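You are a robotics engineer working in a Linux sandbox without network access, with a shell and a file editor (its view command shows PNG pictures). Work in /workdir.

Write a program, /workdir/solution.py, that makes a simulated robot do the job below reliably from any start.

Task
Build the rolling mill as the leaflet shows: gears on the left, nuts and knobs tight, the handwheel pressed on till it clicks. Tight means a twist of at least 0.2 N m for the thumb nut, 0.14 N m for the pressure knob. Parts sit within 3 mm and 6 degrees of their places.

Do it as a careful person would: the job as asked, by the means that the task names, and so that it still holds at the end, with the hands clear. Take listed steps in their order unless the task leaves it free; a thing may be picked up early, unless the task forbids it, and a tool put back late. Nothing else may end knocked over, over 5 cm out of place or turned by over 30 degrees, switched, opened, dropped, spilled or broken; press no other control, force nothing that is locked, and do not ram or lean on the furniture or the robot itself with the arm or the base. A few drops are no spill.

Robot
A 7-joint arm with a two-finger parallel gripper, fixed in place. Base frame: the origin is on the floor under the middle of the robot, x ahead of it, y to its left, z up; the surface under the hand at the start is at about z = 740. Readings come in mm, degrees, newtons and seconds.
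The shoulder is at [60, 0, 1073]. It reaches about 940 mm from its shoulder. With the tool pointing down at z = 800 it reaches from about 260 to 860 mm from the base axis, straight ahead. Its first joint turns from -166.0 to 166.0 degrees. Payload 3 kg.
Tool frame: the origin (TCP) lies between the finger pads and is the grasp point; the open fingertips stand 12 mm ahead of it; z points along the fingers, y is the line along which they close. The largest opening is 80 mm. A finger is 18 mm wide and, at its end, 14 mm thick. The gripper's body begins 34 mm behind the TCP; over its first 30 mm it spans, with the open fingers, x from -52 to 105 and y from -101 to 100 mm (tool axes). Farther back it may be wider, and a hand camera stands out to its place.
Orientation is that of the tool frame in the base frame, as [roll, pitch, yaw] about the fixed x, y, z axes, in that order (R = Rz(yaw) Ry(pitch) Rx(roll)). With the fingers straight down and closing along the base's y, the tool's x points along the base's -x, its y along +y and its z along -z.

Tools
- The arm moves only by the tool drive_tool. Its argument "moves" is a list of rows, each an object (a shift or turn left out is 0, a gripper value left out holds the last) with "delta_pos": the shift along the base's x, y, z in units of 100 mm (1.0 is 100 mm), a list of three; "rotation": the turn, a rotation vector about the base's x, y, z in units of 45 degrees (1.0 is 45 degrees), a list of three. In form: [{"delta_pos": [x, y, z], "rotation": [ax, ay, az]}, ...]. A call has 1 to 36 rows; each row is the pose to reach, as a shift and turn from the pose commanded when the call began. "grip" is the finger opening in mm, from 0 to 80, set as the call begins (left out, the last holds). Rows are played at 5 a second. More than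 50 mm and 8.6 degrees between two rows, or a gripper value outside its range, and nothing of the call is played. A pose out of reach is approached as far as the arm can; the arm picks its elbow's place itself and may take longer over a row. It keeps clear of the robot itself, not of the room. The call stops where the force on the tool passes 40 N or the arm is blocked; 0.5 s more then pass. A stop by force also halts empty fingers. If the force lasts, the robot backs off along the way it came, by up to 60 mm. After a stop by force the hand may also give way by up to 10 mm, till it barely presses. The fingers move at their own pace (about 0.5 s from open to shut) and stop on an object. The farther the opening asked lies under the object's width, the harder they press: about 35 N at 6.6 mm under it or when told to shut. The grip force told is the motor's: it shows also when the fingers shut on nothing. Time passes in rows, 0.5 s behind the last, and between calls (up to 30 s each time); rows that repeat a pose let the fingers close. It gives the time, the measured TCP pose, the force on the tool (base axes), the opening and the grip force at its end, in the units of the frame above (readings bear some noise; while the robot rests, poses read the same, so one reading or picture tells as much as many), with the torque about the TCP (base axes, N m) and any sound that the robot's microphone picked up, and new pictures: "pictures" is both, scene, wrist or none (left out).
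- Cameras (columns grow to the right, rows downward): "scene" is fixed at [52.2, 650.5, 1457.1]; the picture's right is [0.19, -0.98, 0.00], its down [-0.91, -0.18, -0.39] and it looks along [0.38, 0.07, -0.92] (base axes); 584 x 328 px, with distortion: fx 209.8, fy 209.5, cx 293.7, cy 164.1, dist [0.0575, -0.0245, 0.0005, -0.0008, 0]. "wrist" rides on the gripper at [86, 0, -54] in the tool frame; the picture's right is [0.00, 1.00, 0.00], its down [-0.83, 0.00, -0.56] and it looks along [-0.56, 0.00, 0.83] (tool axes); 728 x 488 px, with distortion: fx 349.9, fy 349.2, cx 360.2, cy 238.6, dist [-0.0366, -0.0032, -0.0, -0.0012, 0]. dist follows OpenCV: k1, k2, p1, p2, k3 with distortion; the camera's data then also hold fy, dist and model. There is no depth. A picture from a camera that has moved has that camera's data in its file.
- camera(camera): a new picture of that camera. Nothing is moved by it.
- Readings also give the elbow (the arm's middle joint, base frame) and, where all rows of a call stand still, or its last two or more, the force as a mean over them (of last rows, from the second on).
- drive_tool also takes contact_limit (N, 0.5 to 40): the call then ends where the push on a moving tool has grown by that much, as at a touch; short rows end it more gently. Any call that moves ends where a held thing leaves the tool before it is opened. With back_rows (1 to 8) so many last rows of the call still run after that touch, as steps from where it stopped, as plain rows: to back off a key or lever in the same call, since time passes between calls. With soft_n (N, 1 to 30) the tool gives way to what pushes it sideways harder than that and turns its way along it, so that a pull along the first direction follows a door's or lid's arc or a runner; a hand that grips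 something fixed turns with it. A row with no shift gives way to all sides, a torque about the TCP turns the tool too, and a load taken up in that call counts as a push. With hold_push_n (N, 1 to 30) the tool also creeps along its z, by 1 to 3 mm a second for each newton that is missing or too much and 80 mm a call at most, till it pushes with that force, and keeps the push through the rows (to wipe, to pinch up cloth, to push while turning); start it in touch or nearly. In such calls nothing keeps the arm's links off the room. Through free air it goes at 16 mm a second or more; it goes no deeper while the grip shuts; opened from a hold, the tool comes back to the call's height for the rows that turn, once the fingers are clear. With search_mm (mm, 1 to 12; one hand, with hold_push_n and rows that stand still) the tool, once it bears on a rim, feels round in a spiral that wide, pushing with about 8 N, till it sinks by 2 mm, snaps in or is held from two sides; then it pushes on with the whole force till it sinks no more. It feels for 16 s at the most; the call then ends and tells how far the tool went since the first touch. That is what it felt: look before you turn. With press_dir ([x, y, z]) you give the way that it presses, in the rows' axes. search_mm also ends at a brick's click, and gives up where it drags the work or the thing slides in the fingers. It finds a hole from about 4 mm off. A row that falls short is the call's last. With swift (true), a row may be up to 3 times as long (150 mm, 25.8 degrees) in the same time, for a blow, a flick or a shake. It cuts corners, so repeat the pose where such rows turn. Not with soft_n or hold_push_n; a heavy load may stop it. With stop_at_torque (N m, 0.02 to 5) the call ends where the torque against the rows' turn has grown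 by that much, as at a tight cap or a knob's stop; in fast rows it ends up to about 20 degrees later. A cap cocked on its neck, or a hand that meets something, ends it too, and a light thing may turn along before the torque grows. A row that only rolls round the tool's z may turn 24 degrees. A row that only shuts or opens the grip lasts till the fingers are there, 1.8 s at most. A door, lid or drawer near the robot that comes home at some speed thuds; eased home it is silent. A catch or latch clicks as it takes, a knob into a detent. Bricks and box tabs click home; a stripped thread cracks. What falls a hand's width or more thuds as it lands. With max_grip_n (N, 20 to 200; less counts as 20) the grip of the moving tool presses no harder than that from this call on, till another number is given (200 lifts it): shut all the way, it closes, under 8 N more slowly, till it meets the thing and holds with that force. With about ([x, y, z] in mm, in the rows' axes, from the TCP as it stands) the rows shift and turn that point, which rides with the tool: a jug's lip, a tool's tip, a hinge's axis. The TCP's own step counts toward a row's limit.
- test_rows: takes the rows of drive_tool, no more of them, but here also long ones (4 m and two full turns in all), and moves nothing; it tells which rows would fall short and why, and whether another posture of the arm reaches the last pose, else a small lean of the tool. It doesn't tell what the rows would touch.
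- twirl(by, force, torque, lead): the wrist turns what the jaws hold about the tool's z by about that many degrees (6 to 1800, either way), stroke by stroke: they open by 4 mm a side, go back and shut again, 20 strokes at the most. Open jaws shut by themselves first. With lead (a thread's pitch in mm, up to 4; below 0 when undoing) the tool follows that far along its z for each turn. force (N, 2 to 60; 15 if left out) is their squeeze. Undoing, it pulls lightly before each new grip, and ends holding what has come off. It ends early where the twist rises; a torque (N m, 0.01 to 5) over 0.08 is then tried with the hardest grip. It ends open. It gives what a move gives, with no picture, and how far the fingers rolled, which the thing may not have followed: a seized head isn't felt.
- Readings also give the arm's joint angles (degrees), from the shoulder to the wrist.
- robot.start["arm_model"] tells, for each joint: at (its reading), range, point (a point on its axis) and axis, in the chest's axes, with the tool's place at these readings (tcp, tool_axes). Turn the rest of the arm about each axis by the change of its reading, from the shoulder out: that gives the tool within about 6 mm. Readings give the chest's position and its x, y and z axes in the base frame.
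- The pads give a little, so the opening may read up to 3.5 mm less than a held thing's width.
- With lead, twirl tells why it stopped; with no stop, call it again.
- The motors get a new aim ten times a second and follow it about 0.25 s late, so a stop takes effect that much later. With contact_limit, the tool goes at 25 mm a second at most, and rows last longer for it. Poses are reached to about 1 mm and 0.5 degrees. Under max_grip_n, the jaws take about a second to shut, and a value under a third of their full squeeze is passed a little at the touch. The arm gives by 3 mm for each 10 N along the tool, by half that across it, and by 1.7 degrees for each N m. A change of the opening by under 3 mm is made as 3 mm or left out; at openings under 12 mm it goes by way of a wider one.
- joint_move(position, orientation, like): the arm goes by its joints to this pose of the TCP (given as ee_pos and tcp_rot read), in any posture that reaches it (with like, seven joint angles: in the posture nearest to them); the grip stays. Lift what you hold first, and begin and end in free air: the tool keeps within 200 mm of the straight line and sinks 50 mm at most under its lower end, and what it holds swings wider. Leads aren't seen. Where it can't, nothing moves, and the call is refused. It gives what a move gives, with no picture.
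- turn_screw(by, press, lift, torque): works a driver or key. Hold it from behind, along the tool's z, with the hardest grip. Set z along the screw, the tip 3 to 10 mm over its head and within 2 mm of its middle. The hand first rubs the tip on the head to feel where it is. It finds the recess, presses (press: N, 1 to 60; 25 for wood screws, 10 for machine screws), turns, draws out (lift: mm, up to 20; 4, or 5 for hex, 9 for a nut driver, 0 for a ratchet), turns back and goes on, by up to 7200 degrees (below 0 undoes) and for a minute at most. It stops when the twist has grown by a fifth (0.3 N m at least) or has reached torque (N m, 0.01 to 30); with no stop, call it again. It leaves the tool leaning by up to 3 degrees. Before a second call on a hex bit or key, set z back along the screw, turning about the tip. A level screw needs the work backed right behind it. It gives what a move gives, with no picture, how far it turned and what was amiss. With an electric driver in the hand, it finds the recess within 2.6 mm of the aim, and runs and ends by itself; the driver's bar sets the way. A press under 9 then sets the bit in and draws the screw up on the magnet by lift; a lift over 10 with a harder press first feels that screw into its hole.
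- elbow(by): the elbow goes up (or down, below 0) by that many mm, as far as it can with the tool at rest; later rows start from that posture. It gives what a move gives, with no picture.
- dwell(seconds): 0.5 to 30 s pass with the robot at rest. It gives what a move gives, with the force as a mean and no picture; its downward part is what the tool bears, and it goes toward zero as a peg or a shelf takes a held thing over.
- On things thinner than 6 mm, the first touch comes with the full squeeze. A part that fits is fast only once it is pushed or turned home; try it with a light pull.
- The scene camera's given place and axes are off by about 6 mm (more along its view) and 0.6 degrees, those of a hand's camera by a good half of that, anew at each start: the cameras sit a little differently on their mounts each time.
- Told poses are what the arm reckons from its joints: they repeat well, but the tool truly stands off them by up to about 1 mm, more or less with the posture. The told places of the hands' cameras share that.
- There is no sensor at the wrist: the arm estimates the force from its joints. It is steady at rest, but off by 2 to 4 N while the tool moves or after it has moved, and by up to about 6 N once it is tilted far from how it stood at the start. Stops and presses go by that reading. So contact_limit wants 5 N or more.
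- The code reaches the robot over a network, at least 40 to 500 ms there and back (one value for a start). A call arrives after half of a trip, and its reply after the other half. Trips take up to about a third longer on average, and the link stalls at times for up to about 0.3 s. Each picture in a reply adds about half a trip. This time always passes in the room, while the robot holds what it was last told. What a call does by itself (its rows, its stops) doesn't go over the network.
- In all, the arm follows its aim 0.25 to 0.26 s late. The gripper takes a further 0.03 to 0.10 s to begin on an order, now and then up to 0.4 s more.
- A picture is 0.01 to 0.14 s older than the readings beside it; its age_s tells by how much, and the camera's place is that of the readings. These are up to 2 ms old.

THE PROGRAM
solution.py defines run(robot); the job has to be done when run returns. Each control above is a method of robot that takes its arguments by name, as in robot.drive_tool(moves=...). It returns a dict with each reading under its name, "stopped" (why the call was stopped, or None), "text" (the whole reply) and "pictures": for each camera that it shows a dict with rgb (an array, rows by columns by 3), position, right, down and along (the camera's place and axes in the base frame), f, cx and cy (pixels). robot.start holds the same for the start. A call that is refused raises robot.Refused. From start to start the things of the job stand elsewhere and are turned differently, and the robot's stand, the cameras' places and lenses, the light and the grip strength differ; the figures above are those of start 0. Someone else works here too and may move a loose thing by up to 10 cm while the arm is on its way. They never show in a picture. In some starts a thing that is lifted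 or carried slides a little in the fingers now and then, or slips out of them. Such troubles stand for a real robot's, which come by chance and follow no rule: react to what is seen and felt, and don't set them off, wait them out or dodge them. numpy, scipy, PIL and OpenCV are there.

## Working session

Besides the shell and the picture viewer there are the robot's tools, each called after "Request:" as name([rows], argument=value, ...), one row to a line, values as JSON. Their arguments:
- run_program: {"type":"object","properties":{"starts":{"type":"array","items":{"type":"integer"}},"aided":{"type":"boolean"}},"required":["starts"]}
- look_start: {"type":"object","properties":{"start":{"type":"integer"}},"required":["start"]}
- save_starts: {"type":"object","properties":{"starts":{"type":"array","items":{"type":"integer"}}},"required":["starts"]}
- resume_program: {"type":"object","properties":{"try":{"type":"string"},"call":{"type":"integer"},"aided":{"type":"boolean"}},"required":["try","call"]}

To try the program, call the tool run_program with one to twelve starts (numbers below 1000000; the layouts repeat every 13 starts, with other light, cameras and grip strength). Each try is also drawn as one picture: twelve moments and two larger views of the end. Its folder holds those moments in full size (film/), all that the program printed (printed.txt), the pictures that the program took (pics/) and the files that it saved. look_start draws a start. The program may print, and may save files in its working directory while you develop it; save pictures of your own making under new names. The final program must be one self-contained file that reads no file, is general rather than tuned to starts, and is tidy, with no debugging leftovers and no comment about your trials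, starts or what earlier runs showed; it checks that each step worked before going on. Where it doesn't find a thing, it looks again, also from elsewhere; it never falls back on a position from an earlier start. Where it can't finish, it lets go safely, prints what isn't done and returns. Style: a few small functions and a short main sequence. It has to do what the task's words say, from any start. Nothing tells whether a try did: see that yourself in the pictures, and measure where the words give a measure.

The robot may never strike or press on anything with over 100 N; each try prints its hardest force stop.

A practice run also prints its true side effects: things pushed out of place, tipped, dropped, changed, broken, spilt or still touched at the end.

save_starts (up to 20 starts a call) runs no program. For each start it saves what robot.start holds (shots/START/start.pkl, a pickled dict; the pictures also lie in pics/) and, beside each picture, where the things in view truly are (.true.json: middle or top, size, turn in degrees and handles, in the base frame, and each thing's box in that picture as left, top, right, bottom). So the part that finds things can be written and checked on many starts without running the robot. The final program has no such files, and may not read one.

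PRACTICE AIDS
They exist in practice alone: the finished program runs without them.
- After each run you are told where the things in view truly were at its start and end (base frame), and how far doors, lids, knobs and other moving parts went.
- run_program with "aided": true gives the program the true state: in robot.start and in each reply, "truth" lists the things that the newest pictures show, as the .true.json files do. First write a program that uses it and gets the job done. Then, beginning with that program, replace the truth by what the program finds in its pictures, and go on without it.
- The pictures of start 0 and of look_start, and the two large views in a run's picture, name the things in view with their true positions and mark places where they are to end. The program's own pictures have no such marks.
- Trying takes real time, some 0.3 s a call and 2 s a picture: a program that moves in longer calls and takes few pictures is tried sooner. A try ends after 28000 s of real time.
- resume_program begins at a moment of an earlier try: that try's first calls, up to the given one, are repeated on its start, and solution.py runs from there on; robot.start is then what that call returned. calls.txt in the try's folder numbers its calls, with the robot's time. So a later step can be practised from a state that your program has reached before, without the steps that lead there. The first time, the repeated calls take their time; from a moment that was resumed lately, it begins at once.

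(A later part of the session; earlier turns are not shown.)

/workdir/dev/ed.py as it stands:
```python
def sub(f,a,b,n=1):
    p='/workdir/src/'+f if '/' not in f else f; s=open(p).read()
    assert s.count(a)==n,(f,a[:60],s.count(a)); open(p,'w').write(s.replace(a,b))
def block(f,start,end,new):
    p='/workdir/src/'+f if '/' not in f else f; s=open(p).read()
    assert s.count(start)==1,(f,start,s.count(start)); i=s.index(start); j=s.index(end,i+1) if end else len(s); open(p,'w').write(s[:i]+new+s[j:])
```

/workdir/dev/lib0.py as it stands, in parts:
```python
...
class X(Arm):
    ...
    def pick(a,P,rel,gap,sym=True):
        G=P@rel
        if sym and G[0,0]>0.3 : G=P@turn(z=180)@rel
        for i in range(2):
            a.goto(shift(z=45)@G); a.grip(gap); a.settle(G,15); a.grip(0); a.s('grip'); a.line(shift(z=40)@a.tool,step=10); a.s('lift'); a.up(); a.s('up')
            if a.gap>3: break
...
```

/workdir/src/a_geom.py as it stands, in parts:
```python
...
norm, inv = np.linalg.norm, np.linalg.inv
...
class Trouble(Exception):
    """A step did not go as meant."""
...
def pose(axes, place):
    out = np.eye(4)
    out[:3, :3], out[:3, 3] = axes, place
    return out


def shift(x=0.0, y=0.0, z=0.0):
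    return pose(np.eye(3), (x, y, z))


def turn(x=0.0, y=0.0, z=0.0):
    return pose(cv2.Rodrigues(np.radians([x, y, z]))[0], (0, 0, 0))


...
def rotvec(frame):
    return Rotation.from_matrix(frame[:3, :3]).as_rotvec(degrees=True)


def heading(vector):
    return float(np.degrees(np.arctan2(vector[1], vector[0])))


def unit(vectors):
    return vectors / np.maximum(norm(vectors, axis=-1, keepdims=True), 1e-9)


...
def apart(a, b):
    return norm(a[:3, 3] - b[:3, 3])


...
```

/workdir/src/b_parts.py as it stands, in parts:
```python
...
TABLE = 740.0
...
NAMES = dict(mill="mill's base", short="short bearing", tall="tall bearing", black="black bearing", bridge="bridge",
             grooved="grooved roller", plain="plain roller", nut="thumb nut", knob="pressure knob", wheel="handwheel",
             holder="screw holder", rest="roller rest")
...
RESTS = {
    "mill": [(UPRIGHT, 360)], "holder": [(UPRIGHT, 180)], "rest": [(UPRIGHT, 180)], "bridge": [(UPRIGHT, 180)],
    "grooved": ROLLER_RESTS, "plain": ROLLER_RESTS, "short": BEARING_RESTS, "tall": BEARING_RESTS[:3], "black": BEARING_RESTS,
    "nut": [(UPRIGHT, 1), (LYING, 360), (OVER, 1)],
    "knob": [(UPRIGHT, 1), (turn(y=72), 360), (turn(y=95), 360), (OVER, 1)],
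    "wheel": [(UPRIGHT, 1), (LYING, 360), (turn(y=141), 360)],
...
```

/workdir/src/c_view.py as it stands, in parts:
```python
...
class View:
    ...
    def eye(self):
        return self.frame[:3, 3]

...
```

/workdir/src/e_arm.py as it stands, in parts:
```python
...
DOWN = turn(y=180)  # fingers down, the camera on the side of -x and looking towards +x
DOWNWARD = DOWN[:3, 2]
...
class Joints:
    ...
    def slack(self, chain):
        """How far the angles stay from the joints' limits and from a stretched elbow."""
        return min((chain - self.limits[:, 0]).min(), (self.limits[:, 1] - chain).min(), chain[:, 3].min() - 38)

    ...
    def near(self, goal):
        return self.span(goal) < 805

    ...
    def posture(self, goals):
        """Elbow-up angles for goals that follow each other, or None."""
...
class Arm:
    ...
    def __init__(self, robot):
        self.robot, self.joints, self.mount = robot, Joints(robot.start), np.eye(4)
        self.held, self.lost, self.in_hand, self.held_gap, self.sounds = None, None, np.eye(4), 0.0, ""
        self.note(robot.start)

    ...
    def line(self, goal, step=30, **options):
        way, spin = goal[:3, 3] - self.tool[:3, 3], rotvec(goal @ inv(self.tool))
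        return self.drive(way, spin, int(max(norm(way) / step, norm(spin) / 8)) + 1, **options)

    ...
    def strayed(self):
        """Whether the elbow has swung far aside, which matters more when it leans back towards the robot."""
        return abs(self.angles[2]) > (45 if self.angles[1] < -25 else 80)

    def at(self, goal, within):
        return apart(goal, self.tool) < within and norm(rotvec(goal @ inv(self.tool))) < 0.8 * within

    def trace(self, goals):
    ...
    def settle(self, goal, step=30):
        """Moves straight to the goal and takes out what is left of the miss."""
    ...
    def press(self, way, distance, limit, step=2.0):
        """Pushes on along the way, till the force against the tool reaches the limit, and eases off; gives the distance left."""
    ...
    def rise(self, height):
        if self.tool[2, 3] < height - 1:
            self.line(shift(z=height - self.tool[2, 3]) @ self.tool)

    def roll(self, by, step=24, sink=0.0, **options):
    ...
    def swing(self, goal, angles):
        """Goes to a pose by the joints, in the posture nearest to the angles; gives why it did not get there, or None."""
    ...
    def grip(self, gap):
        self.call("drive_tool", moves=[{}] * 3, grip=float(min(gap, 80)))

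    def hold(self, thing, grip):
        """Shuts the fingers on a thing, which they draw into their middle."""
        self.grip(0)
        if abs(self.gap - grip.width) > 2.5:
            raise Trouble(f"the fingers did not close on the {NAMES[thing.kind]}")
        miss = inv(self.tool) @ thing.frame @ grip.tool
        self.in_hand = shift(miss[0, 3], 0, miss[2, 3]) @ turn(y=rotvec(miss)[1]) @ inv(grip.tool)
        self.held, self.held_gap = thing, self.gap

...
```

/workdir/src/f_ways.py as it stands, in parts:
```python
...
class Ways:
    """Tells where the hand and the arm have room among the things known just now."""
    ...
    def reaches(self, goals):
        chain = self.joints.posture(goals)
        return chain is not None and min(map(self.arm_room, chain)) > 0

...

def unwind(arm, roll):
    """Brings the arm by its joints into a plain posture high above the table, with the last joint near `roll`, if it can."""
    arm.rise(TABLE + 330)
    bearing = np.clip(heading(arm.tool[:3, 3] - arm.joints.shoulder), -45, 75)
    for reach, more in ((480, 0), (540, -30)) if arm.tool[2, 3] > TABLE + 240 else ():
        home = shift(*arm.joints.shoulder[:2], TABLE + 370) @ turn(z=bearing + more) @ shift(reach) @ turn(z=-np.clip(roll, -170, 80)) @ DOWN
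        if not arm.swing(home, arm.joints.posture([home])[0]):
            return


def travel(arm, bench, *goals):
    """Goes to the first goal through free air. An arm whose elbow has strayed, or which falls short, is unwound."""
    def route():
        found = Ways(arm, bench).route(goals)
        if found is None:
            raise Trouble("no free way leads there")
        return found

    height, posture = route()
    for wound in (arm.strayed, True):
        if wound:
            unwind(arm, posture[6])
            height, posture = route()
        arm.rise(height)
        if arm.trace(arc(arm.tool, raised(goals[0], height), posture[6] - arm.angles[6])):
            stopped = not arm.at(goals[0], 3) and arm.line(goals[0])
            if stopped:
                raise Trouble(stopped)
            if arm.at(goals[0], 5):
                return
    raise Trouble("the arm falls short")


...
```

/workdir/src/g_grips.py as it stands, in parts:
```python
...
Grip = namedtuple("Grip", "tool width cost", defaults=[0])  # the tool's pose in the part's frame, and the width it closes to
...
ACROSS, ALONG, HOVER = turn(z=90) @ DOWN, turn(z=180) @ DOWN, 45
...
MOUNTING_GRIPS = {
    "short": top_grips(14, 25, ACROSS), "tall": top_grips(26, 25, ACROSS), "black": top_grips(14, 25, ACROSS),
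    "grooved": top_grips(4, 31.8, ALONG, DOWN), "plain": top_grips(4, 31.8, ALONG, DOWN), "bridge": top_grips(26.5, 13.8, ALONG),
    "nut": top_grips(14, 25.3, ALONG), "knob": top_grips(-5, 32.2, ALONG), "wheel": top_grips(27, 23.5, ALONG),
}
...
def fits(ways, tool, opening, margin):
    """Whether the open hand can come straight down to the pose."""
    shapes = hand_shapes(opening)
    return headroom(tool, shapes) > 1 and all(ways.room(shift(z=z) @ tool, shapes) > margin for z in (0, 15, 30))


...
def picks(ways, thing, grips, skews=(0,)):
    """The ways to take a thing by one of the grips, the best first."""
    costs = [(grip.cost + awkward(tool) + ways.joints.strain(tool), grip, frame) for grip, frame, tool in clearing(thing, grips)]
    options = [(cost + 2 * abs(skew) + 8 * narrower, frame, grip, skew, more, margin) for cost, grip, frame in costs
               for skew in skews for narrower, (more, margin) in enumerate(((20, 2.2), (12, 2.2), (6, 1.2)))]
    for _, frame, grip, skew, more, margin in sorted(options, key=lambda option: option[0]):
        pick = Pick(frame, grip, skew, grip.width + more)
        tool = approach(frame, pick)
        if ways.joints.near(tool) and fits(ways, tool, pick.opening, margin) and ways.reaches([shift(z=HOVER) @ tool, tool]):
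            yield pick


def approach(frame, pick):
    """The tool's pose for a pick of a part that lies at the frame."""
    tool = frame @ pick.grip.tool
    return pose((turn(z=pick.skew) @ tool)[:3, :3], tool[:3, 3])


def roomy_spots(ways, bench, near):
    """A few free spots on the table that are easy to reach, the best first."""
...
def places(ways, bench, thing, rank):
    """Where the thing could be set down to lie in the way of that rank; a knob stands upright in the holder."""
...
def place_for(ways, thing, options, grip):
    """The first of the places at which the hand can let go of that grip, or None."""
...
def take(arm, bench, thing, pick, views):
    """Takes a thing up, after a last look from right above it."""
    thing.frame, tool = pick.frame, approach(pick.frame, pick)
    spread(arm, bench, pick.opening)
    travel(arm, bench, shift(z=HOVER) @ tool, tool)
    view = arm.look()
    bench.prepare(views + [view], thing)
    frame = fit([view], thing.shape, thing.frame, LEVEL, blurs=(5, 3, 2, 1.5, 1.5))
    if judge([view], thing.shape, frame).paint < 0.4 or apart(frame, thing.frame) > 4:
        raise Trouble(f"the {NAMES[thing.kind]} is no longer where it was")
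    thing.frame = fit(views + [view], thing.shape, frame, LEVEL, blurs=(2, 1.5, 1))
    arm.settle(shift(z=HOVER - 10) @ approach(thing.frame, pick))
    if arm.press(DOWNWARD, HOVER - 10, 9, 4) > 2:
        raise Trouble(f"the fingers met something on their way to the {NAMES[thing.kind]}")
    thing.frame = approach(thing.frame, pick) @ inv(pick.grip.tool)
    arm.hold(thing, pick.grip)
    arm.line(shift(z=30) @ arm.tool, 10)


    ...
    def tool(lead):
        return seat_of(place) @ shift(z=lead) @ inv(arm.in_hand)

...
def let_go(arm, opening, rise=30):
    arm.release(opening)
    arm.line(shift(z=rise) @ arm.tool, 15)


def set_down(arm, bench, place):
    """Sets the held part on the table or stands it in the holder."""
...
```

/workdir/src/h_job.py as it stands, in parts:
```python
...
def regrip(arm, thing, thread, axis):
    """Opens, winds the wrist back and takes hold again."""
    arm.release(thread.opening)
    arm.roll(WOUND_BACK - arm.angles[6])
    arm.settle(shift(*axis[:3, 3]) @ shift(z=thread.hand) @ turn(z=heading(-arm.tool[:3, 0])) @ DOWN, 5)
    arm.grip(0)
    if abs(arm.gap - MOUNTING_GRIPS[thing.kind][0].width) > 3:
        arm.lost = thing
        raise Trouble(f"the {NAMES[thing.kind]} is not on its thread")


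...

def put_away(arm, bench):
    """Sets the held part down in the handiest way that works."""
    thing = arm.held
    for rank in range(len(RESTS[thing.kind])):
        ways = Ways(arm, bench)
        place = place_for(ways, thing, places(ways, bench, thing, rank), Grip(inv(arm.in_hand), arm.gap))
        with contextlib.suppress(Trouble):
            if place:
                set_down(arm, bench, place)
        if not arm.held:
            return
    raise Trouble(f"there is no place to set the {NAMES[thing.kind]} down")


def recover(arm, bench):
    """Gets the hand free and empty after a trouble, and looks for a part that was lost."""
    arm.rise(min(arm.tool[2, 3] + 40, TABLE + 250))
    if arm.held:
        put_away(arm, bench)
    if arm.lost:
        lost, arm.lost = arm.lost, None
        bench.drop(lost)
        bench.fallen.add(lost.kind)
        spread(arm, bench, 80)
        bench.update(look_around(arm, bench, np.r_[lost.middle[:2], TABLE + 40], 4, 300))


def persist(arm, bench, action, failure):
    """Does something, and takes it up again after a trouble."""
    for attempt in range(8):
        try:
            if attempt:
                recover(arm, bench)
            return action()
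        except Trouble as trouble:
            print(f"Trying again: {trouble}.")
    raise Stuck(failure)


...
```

```bash
cd /workdir; cat > /tmp/e3.py <<'EOF'
exec(open('/workdir/dev/ed.py').read())
# arm
sub('e_arm.py','''        """How far the angles stay from the joints' limits and from a stretched elbow."""
        return min((chain - self.limits[:, 0]).min(), (self.limits[:, 1] - chain).min(), chain[:, 3].min() - 38)''',
'''        """How far the angles stay from the joints' limits, from a stretched elbow and from a straight wrist, which would flip."""
        return min((chain - self.limits[:, 0]).min(), (self.limits[:, 1] - chain).min(), chain[:, 3].min() - 38, chain[:, 5].min() - 10)''')
sub('e_arm.py','''        """Whether the elbow has swung far aside, which matters more when it leans back towards the robot."""
        return abs(self.angles[2]) > (45 if self.angles[1] < -25 else 80)''',
'''        """Whether the wrist has flipped, or the elbow has swung far aside (which matters more when it leans back)."""
        return abs(self.angles[4]) > 110 or self.angles[5] < 0 or abs(self.angles[2]) > (45 if self.angles[1] < -25 else 80)''')
sub('e_arm.py','''        if self.tool[2, 3] < height - 1:
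            self.line(shift(z=height - self.tool[2, 3]) @ self.tool)
''','''        """Goes straight up to the height, or as near to it as the joints allow."""
        before = -np.inf
        while before + 5 < self.tool[2, 3] < height - 1:
            before = self.tool[2, 3]
            self.line(shift(z=height - before) @ self.tool)
''')
sub('e_arm.py','''        self.held, self.lost, self.in_hand, self.held_gap, self.sounds = None, None, np.eye(4), 0.0, ""
''','''        self.held, self.lost, self.in_hand, self.held_gap = None, None, np.eye(4), 0.0
        self.sounds, self.misgrips = "", []
''')
sub('e_arm.py','''        return apart(goal, self.tool) < within and norm(rotvec(goal @ inv(self.tool))) < 0.8 * within
''','''        return alike(goal, self.tool, within)
''')
block('f_ways.py','def unwind(','def travel(','''def unwind(arm, roll):
    """Brings the arm by its joints into a plain posture high above the table, with the last joint near `roll`, if it can.
    Where no way leads there, the hand first goes farther out, which draws the elbow away from the robot."""
    arm.rise(TABLE + 330)
    out = unit((arm.tool[:3, 3] - arm.joints.shoulder) * (1, 1, 0))
    for reach, more in ((480, 0), (540, 0), (540, -30)) if arm.tool[2, 3] > TABLE + 240 else ():
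        bearing = np.clip(heading(out), -45, 75) + more
        home = shift(*arm.joints.shoulder[:2], TABLE + 370) @ turn(z=bearing) @ shift(reach) @ turn(z=-np.clip(roll, -170, 80)) @ DOWN
        if not arm.swing(home, arm.joints.posture([home])[0]):
            return
        arm.line(shift(*out * np.clip(640 - apart(arm.tool, shift(*arm.joints.shoulder)), 0, 100)) @ arm.tool)


''')
sub('g_grips.py','''    """The ways to take a thing by one of the grips, the best first."""''','''    """The ways to take a thing by one of the grips, the best first, but none that has failed twice."""''')
sub('g_grips.py','''        if ways.joints.near(tool) and fits(ways, tool, pick.opening, margin) and ways.reaches([shift(z=HOVER) @ tool, tool]):
''','''        if (sum(alike(tool, failed, 8) for failed in ways.arm.misgrips) < 2 and ways.joints.near(tool)
                and fits(ways, tool, pick.opening, margin) and ways.reaches([shift(z=HOVER) @ tool, tool])):
''')
sub('g_grips.py','''    arm.settle(shift(z=HOVER - 10) @ approach(thing.frame, pick))
''','''    arm.settle(shift(z=HOVER - 10) @ approach(thing.frame, pick))
    arm.misgrips.append(tool)
''')
sub('g_grips.py','''    arm.hold(thing, pick.grip)
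''','''    arm.hold(thing, pick.grip)
    arm.misgrips.clear()
''')
block('h_job.py','def put_away(','def recover','''def put_away(arm, bench):
    """Sets the held part down in the handiest way that works, or else just as it is held."""
    thing = arm.held
    for rank in range(len(RESTS[thing.kind])):
        ways = Ways(arm, bench)
        place = place_for(ways, thing, places(ways, bench, thing, rank), Grip(inv(arm.in_hand), arm.gap))
        with contextlib.suppress(Trouble):
            if place:
                set_down(arm, bench, place)
        if not arm.held:
            return
    for spot in roomy_spots(Ways(arm, bench), bench, thing.middle):
        with contextlib.suppress(Trouble):
            travel(arm, bench, pose(arm.tool[:3, :3], spot + (0, 0, 110)))
            break
    arm.press(DOWNWARD, arm.tool[2, 3] - TABLE, 7)
    arm.lost = thing
    let_go(arm, arm.gap + 14)


''')
sub('h_job.py','for attempt in range(8):','for attempt in range(12):')
EOF
python3 /tmp/e3.py; sed -n 1,175p src/a_geom.py; grep -n "alike" src/*.py | grep -v lookalike
```

```text
"""Builds the rolling mill: finds the parts with the hand camera, by fitting their shapes to the
pictures, and sets them in the leaflet's order, checking each step by sight and touch."""
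import contextlib
import itertools
from collections import Counter, namedtuple
from dataclasses import dataclass
from functools import cached_property, lru_cache

import cv2
import numpy as np
from scipy.spatial import ConvexHull
from scipy.spatial.transform import Rotation

norm, inv = np.linalg.norm, np.linalg.inv
cv2.setNumThreads(1)


class Trouble(Exception):
    """A step did not go as meant."""


class Stuck(Exception):
    """Trying again will not help."""


# ---------------------------------------------------------------- poses (4 x 4 matrices, mm and degrees)

def pose(axes, place):
    out = np.eye(4)
    out[:3, :3], out[:3, 3] = axes, place
    return out


def shift(x=0.0, y=0.0, z=0.0):
    return pose(np.eye(3), (x, y, z))


def turn(x=0.0, y=0.0, z=0.0):
    return pose(cv2.Rodrigues(np.radians([x, y, z]))[0], (0, 0, 0))


def twist(six):
    return shift(*six[:3]) @ turn(*six[3:])


def moved(frame, points):
    return np.asarray(points, float) @ frame[:3, :3].T + frame[:3, 3]


def rotvec(frame):
    return Rotation.from_matrix(frame[:3, :3]).as_rotvec(degrees=True)


def heading(vector):
    return float(np.degrees(np.arctan2(vector[1], vector[0])))


def unit(vectors):
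    return vectors / np.maximum(norm(vectors, axis=-1, keepdims=True), 1e-9)


def angle(a, b):
    return np.degrees(np.arccos(np.clip(np.dot(a, b) / norm(a) / norm(b), -1, 1)))


def apart(a, b):
    return norm(a[:3, 3] - b[:3, 3])


def askew(a, b):
    return angle(a[:3, 2], b[:3, 2])


# ---------------------------------------------------------------- shapes

class Block:
    """A convex solid between two rings of corners."""

    def __init__(self, low, high, paint, round_=False):
        self.low, self.high, self.paint, self.round = np.array(low, float), np.array(high, float), paint, round_
        self.corners = np.vstack([self.low, self.high])
        self.planes = np.unique(ConvexHull(self.corners).equations.round(6), axis=0)

    def at(self, frame):
        return Block(moved(frame, self.low), moved(frame, self.high), self.paint, self.round)

    def outside(self, points):
        """About how far the points lie outside (below 0 inside)."""
        return (points @ self.planes[:, :3].T + self.planes[:, 3]).max(-1)

    def span(self, points, eye, grow):
        """Where the lines from the points (0) to the eye (1) enter and leave the block."""
        slope = self.planes[:, :3] @ (eye - points).T + 1e-12
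        t = (grow - self.planes[:, 3:] - self.planes[:, :3] @ points.T) / slope
        return np.where(slope < 0, t, 0).max(0, initial=0), np.where(slope > 0, t, 1).min(0, initial=1)

    def edges(self, step):
        """Rows of point, direction and, on a round side, the normal that makes it an outline."""
        flat = np.zeros_like(self.low)
        outward = self.low - self.low.mean(0) + self.high - self.high.mean(0)
        along = unit(self.high - self.low)
        outward = unit(outward - along * (outward * along).sum(1, keepdims=True)) * self.round
        rows = []
        for starts, ends, normals in ((self.low, np.roll(self.low, 1, 0), flat),
                                      (self.high, np.roll(self.high, 1, 0), flat), (self.low, self.high, outward)):
            for a, b, normal in zip(starts, ends, normals):
                count = max(1, int(norm(b - a) / step + 0.37))
                rows += [np.r_[a + (b - a) * (i + 0.5) / count, unit(b - a), normal] for i in range(count)]
        return np.array(rows)

    def skin(self, step):
        """Points all over its faces."""
        spans = zip(self.corners.min(0), self.corners.max(0))
        grid = np.stack(np.meshgrid(*(np.linspace(a, b, int((b - a) / step) + 2) for a, b in spans)), -1).reshape(-1, 3)
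        return np.vstack([self.corners, self.edges(step)[:, :3], grid[abs(self.outside(grid) + step / 4) < step / 3]])


SQUARE = np.array([(-1, -1), (1, -1), (1, 1), (-1, 1)])


def box(paint, width, depth, z0, z1, x=0.0, y=0.0, taper=0.0):
    return Block(*(np.c_[SQUARE * (width / 2 - less, depth / 2 - less) + (x, y), [z] * 4]
                   for z, less in ((z0, 0), (z1, taper))), paint)


def rod(paint, width, z0, z1, x=0.0, y=0.0, taper=0.0):
    angles = np.radians(np.arange(0, 360, 15))
    circle = 1.004 * np.c_[np.cos(angles), np.sin(angles)]
    return Block(*(np.c_[circle * (width / 2 - less) + (x, y), [z] * len(angles)]
                   for z, less in ((z0, 0), (z1, taper))), paint, round_=True)


class Shape:
    """Blocks, less some cuts."""

    def __init__(self, blocks, cuts=(), step=2.0):
        self.blocks, self.cuts, self.step = list(blocks), list(cuts), step
        self.corners = np.vstack([block.corners for block in self.blocks])
        self.middle, self.half = (self.corners.max(0) + self.corners.min(0)) / 2, np.ptp(self.corners, axis=0) / 2
        self.paints, self.face = {block.paint for block in self.blocks}, 4 * np.sort(self.half)[:2].prod()

    @cached_property
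    def skin(self):
        return np.vstack([block.skin(2.5 * self.step) for block in self.blocks])

    @cached_property
    def edges(self):
        """The blocks' edge rows that are true edges of the whole."""
        rows = np.vstack([block.edges(self.step) for block in self.blocks + self.cuts])
        points, along = rows[:, :3], rows[:, 3:6]
        across = unit(np.cross(along, (0.31, 0.53, 0.79)))
        angles = np.radians(np.arange(0, 360, 15))[:, None, None]
        ring = points + 0.4 * (np.cos(angles) * across + np.sin(angles) * np.cross(along, across))
        solid = np.any([block.outside(ring) < 0 for block in self.blocks], 0)
        filled = (solid & np.all([cut.outside(ring) > 0 for cut in self.cuts], 0)).sum(0)
        rows[abs(filled - 12) > 4, 6:] = 0
        return rows[(filled > 0) & (filled < 23) & ((abs(filled - 12) > 1) | rows[:, 6:].any(1))]

    def hides(self, points, eye, grow=-0.15):
        hidden = np.zeros(len(points), bool)
        tunnels = [cut.span(points, eye, -grow) for cut in self.cuts]
        for block in self.blocks:
            enter, leave = block.span(points, eye, grow)
            hidden |= (enter < leave) & np.all([(a > enter) | (b < leave) for a, b in tunnels], 0)
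        return hidden

    def seen_from(self, eye):
        """The edge rows that show from the eye (in the shape's own frame)."""
        rows = self.edges[abs((unit(eye - self.edges[:, :3]) * self.edges[:, 6:]).sum(1)) < 0.131]
        return rows[~self.hides(rows[:, :3], eye)]

    def room(self, points, limit):
        """The least gap to the points (below 0 where they lie inside), or the limit if that is less."""
        points = points[(abs(points - self.middle) - self.half).max(1) < limit]
        return min(block.outside(points).min(initial=limit) for block in self.blocks)
src/e_arm.py:137:        return alike(goal, self.tool, within)
src/g_grips.py:73:        if (sum(alike(tool, failed, 8) for failed in ways.arm.misgrips) < 2 and ways.joints.near(tool)
src/g_grips.py:251:    misses = [inv(seat) @ thing.frame @ alike for alike in ALIKE[thing.kind]]
src/h_job.py:16:    for number, alike in enumerate(ALIKE[kind] if ALIKE[kind] is SPINS else ALIKE[kind][:1 + (ALIKE[kind] is not ROLLS)]):
src/h_job.py:17:        place = Place(bench.one("mill"), seat @ alike, FITTINGS[kind].entry)
```

```bash
cd /workdir; cat > /tmp/e4.py <<'EOF'
exec(open('/workdir/dev/ed.py').read())
sub('a_geom.py','''def askew(a, b):''','''def close_to(a, b, within):
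    """Whether two poses differ by less than so many mm, and by somewhat fewer degrees."""
    return apart(a, b) < within and norm(rotvec(a @ inv(b))) < 0.8 * within


def askew(a, b):''')
sub('e_arm.py','return alike(goal, self.tool, within)','return close_to(goal, self.tool, within)')
sub('g_grips.py','sum(alike(tool, failed, 8)','sum(close_to(tool, failed, 9)')
sub('e_arm.py','''        self.grip(0)
        if abs(self.gap - grip.width) > 2.5:
            raise Trouble(f"the fingers did not close on the {NAMES[thing.kind]}")
''','''        if not self.shut(grip.width):
            raise Trouble(f"the fingers did not close on the {NAMES[thing.kind]}")
''')
sub('e_arm.py','''    def hold(self, thing, grip):''','''    def shut(self, width):
        """Shuts the fingers and gives whether they hold something of that width; if not, they open again."""
        opening = self.gap
        self.grip(0)
        if abs(self.gap - width) < 2.5:
            return True
        self.grip(opening)
        return False

    def hold(self, thing, grip):''')
sub('h_job.py','''    arm.grip(0)
    if abs(arm.gap - MOUNTING_GRIPS[thing.kind][0].width) > 3:
''','''    if not arm.shut(MOUNTING_GRIPS[thing.kind][0].width):
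''')
EOF
python3 /tmp/e4.py; dev/mk.sh dev/trace.py; python3 - <<'EOF'
import re,glob,collections,numpy as np
# gaps seen in regrips
G=collections.defaultdict(list)
for f in glob.glob('/workdir/runs/0[34]*/log.txt'):
    s=open(f).read()
    for m in re.finditer(r'> mount (nut|knob).*?(?=\n> mount|\Z)',s,re.S):
        t=m[0]
        if '> tighten' in t: G[m[1]]+=[float(x) for x in re.findall(r"'grip': 0.0\}.*? g (\S+)",t[t.index('> tighten'):])]
for k,v in G.items(): print(k,len(v),np.percentile(v,[0,1,50,99,100]))
EOF
```

```text
nut 596 [24.4 24.5 25.1 26.  26.1]
knob 590 [32.1 32.2 32.5 33.1 33.4]
```

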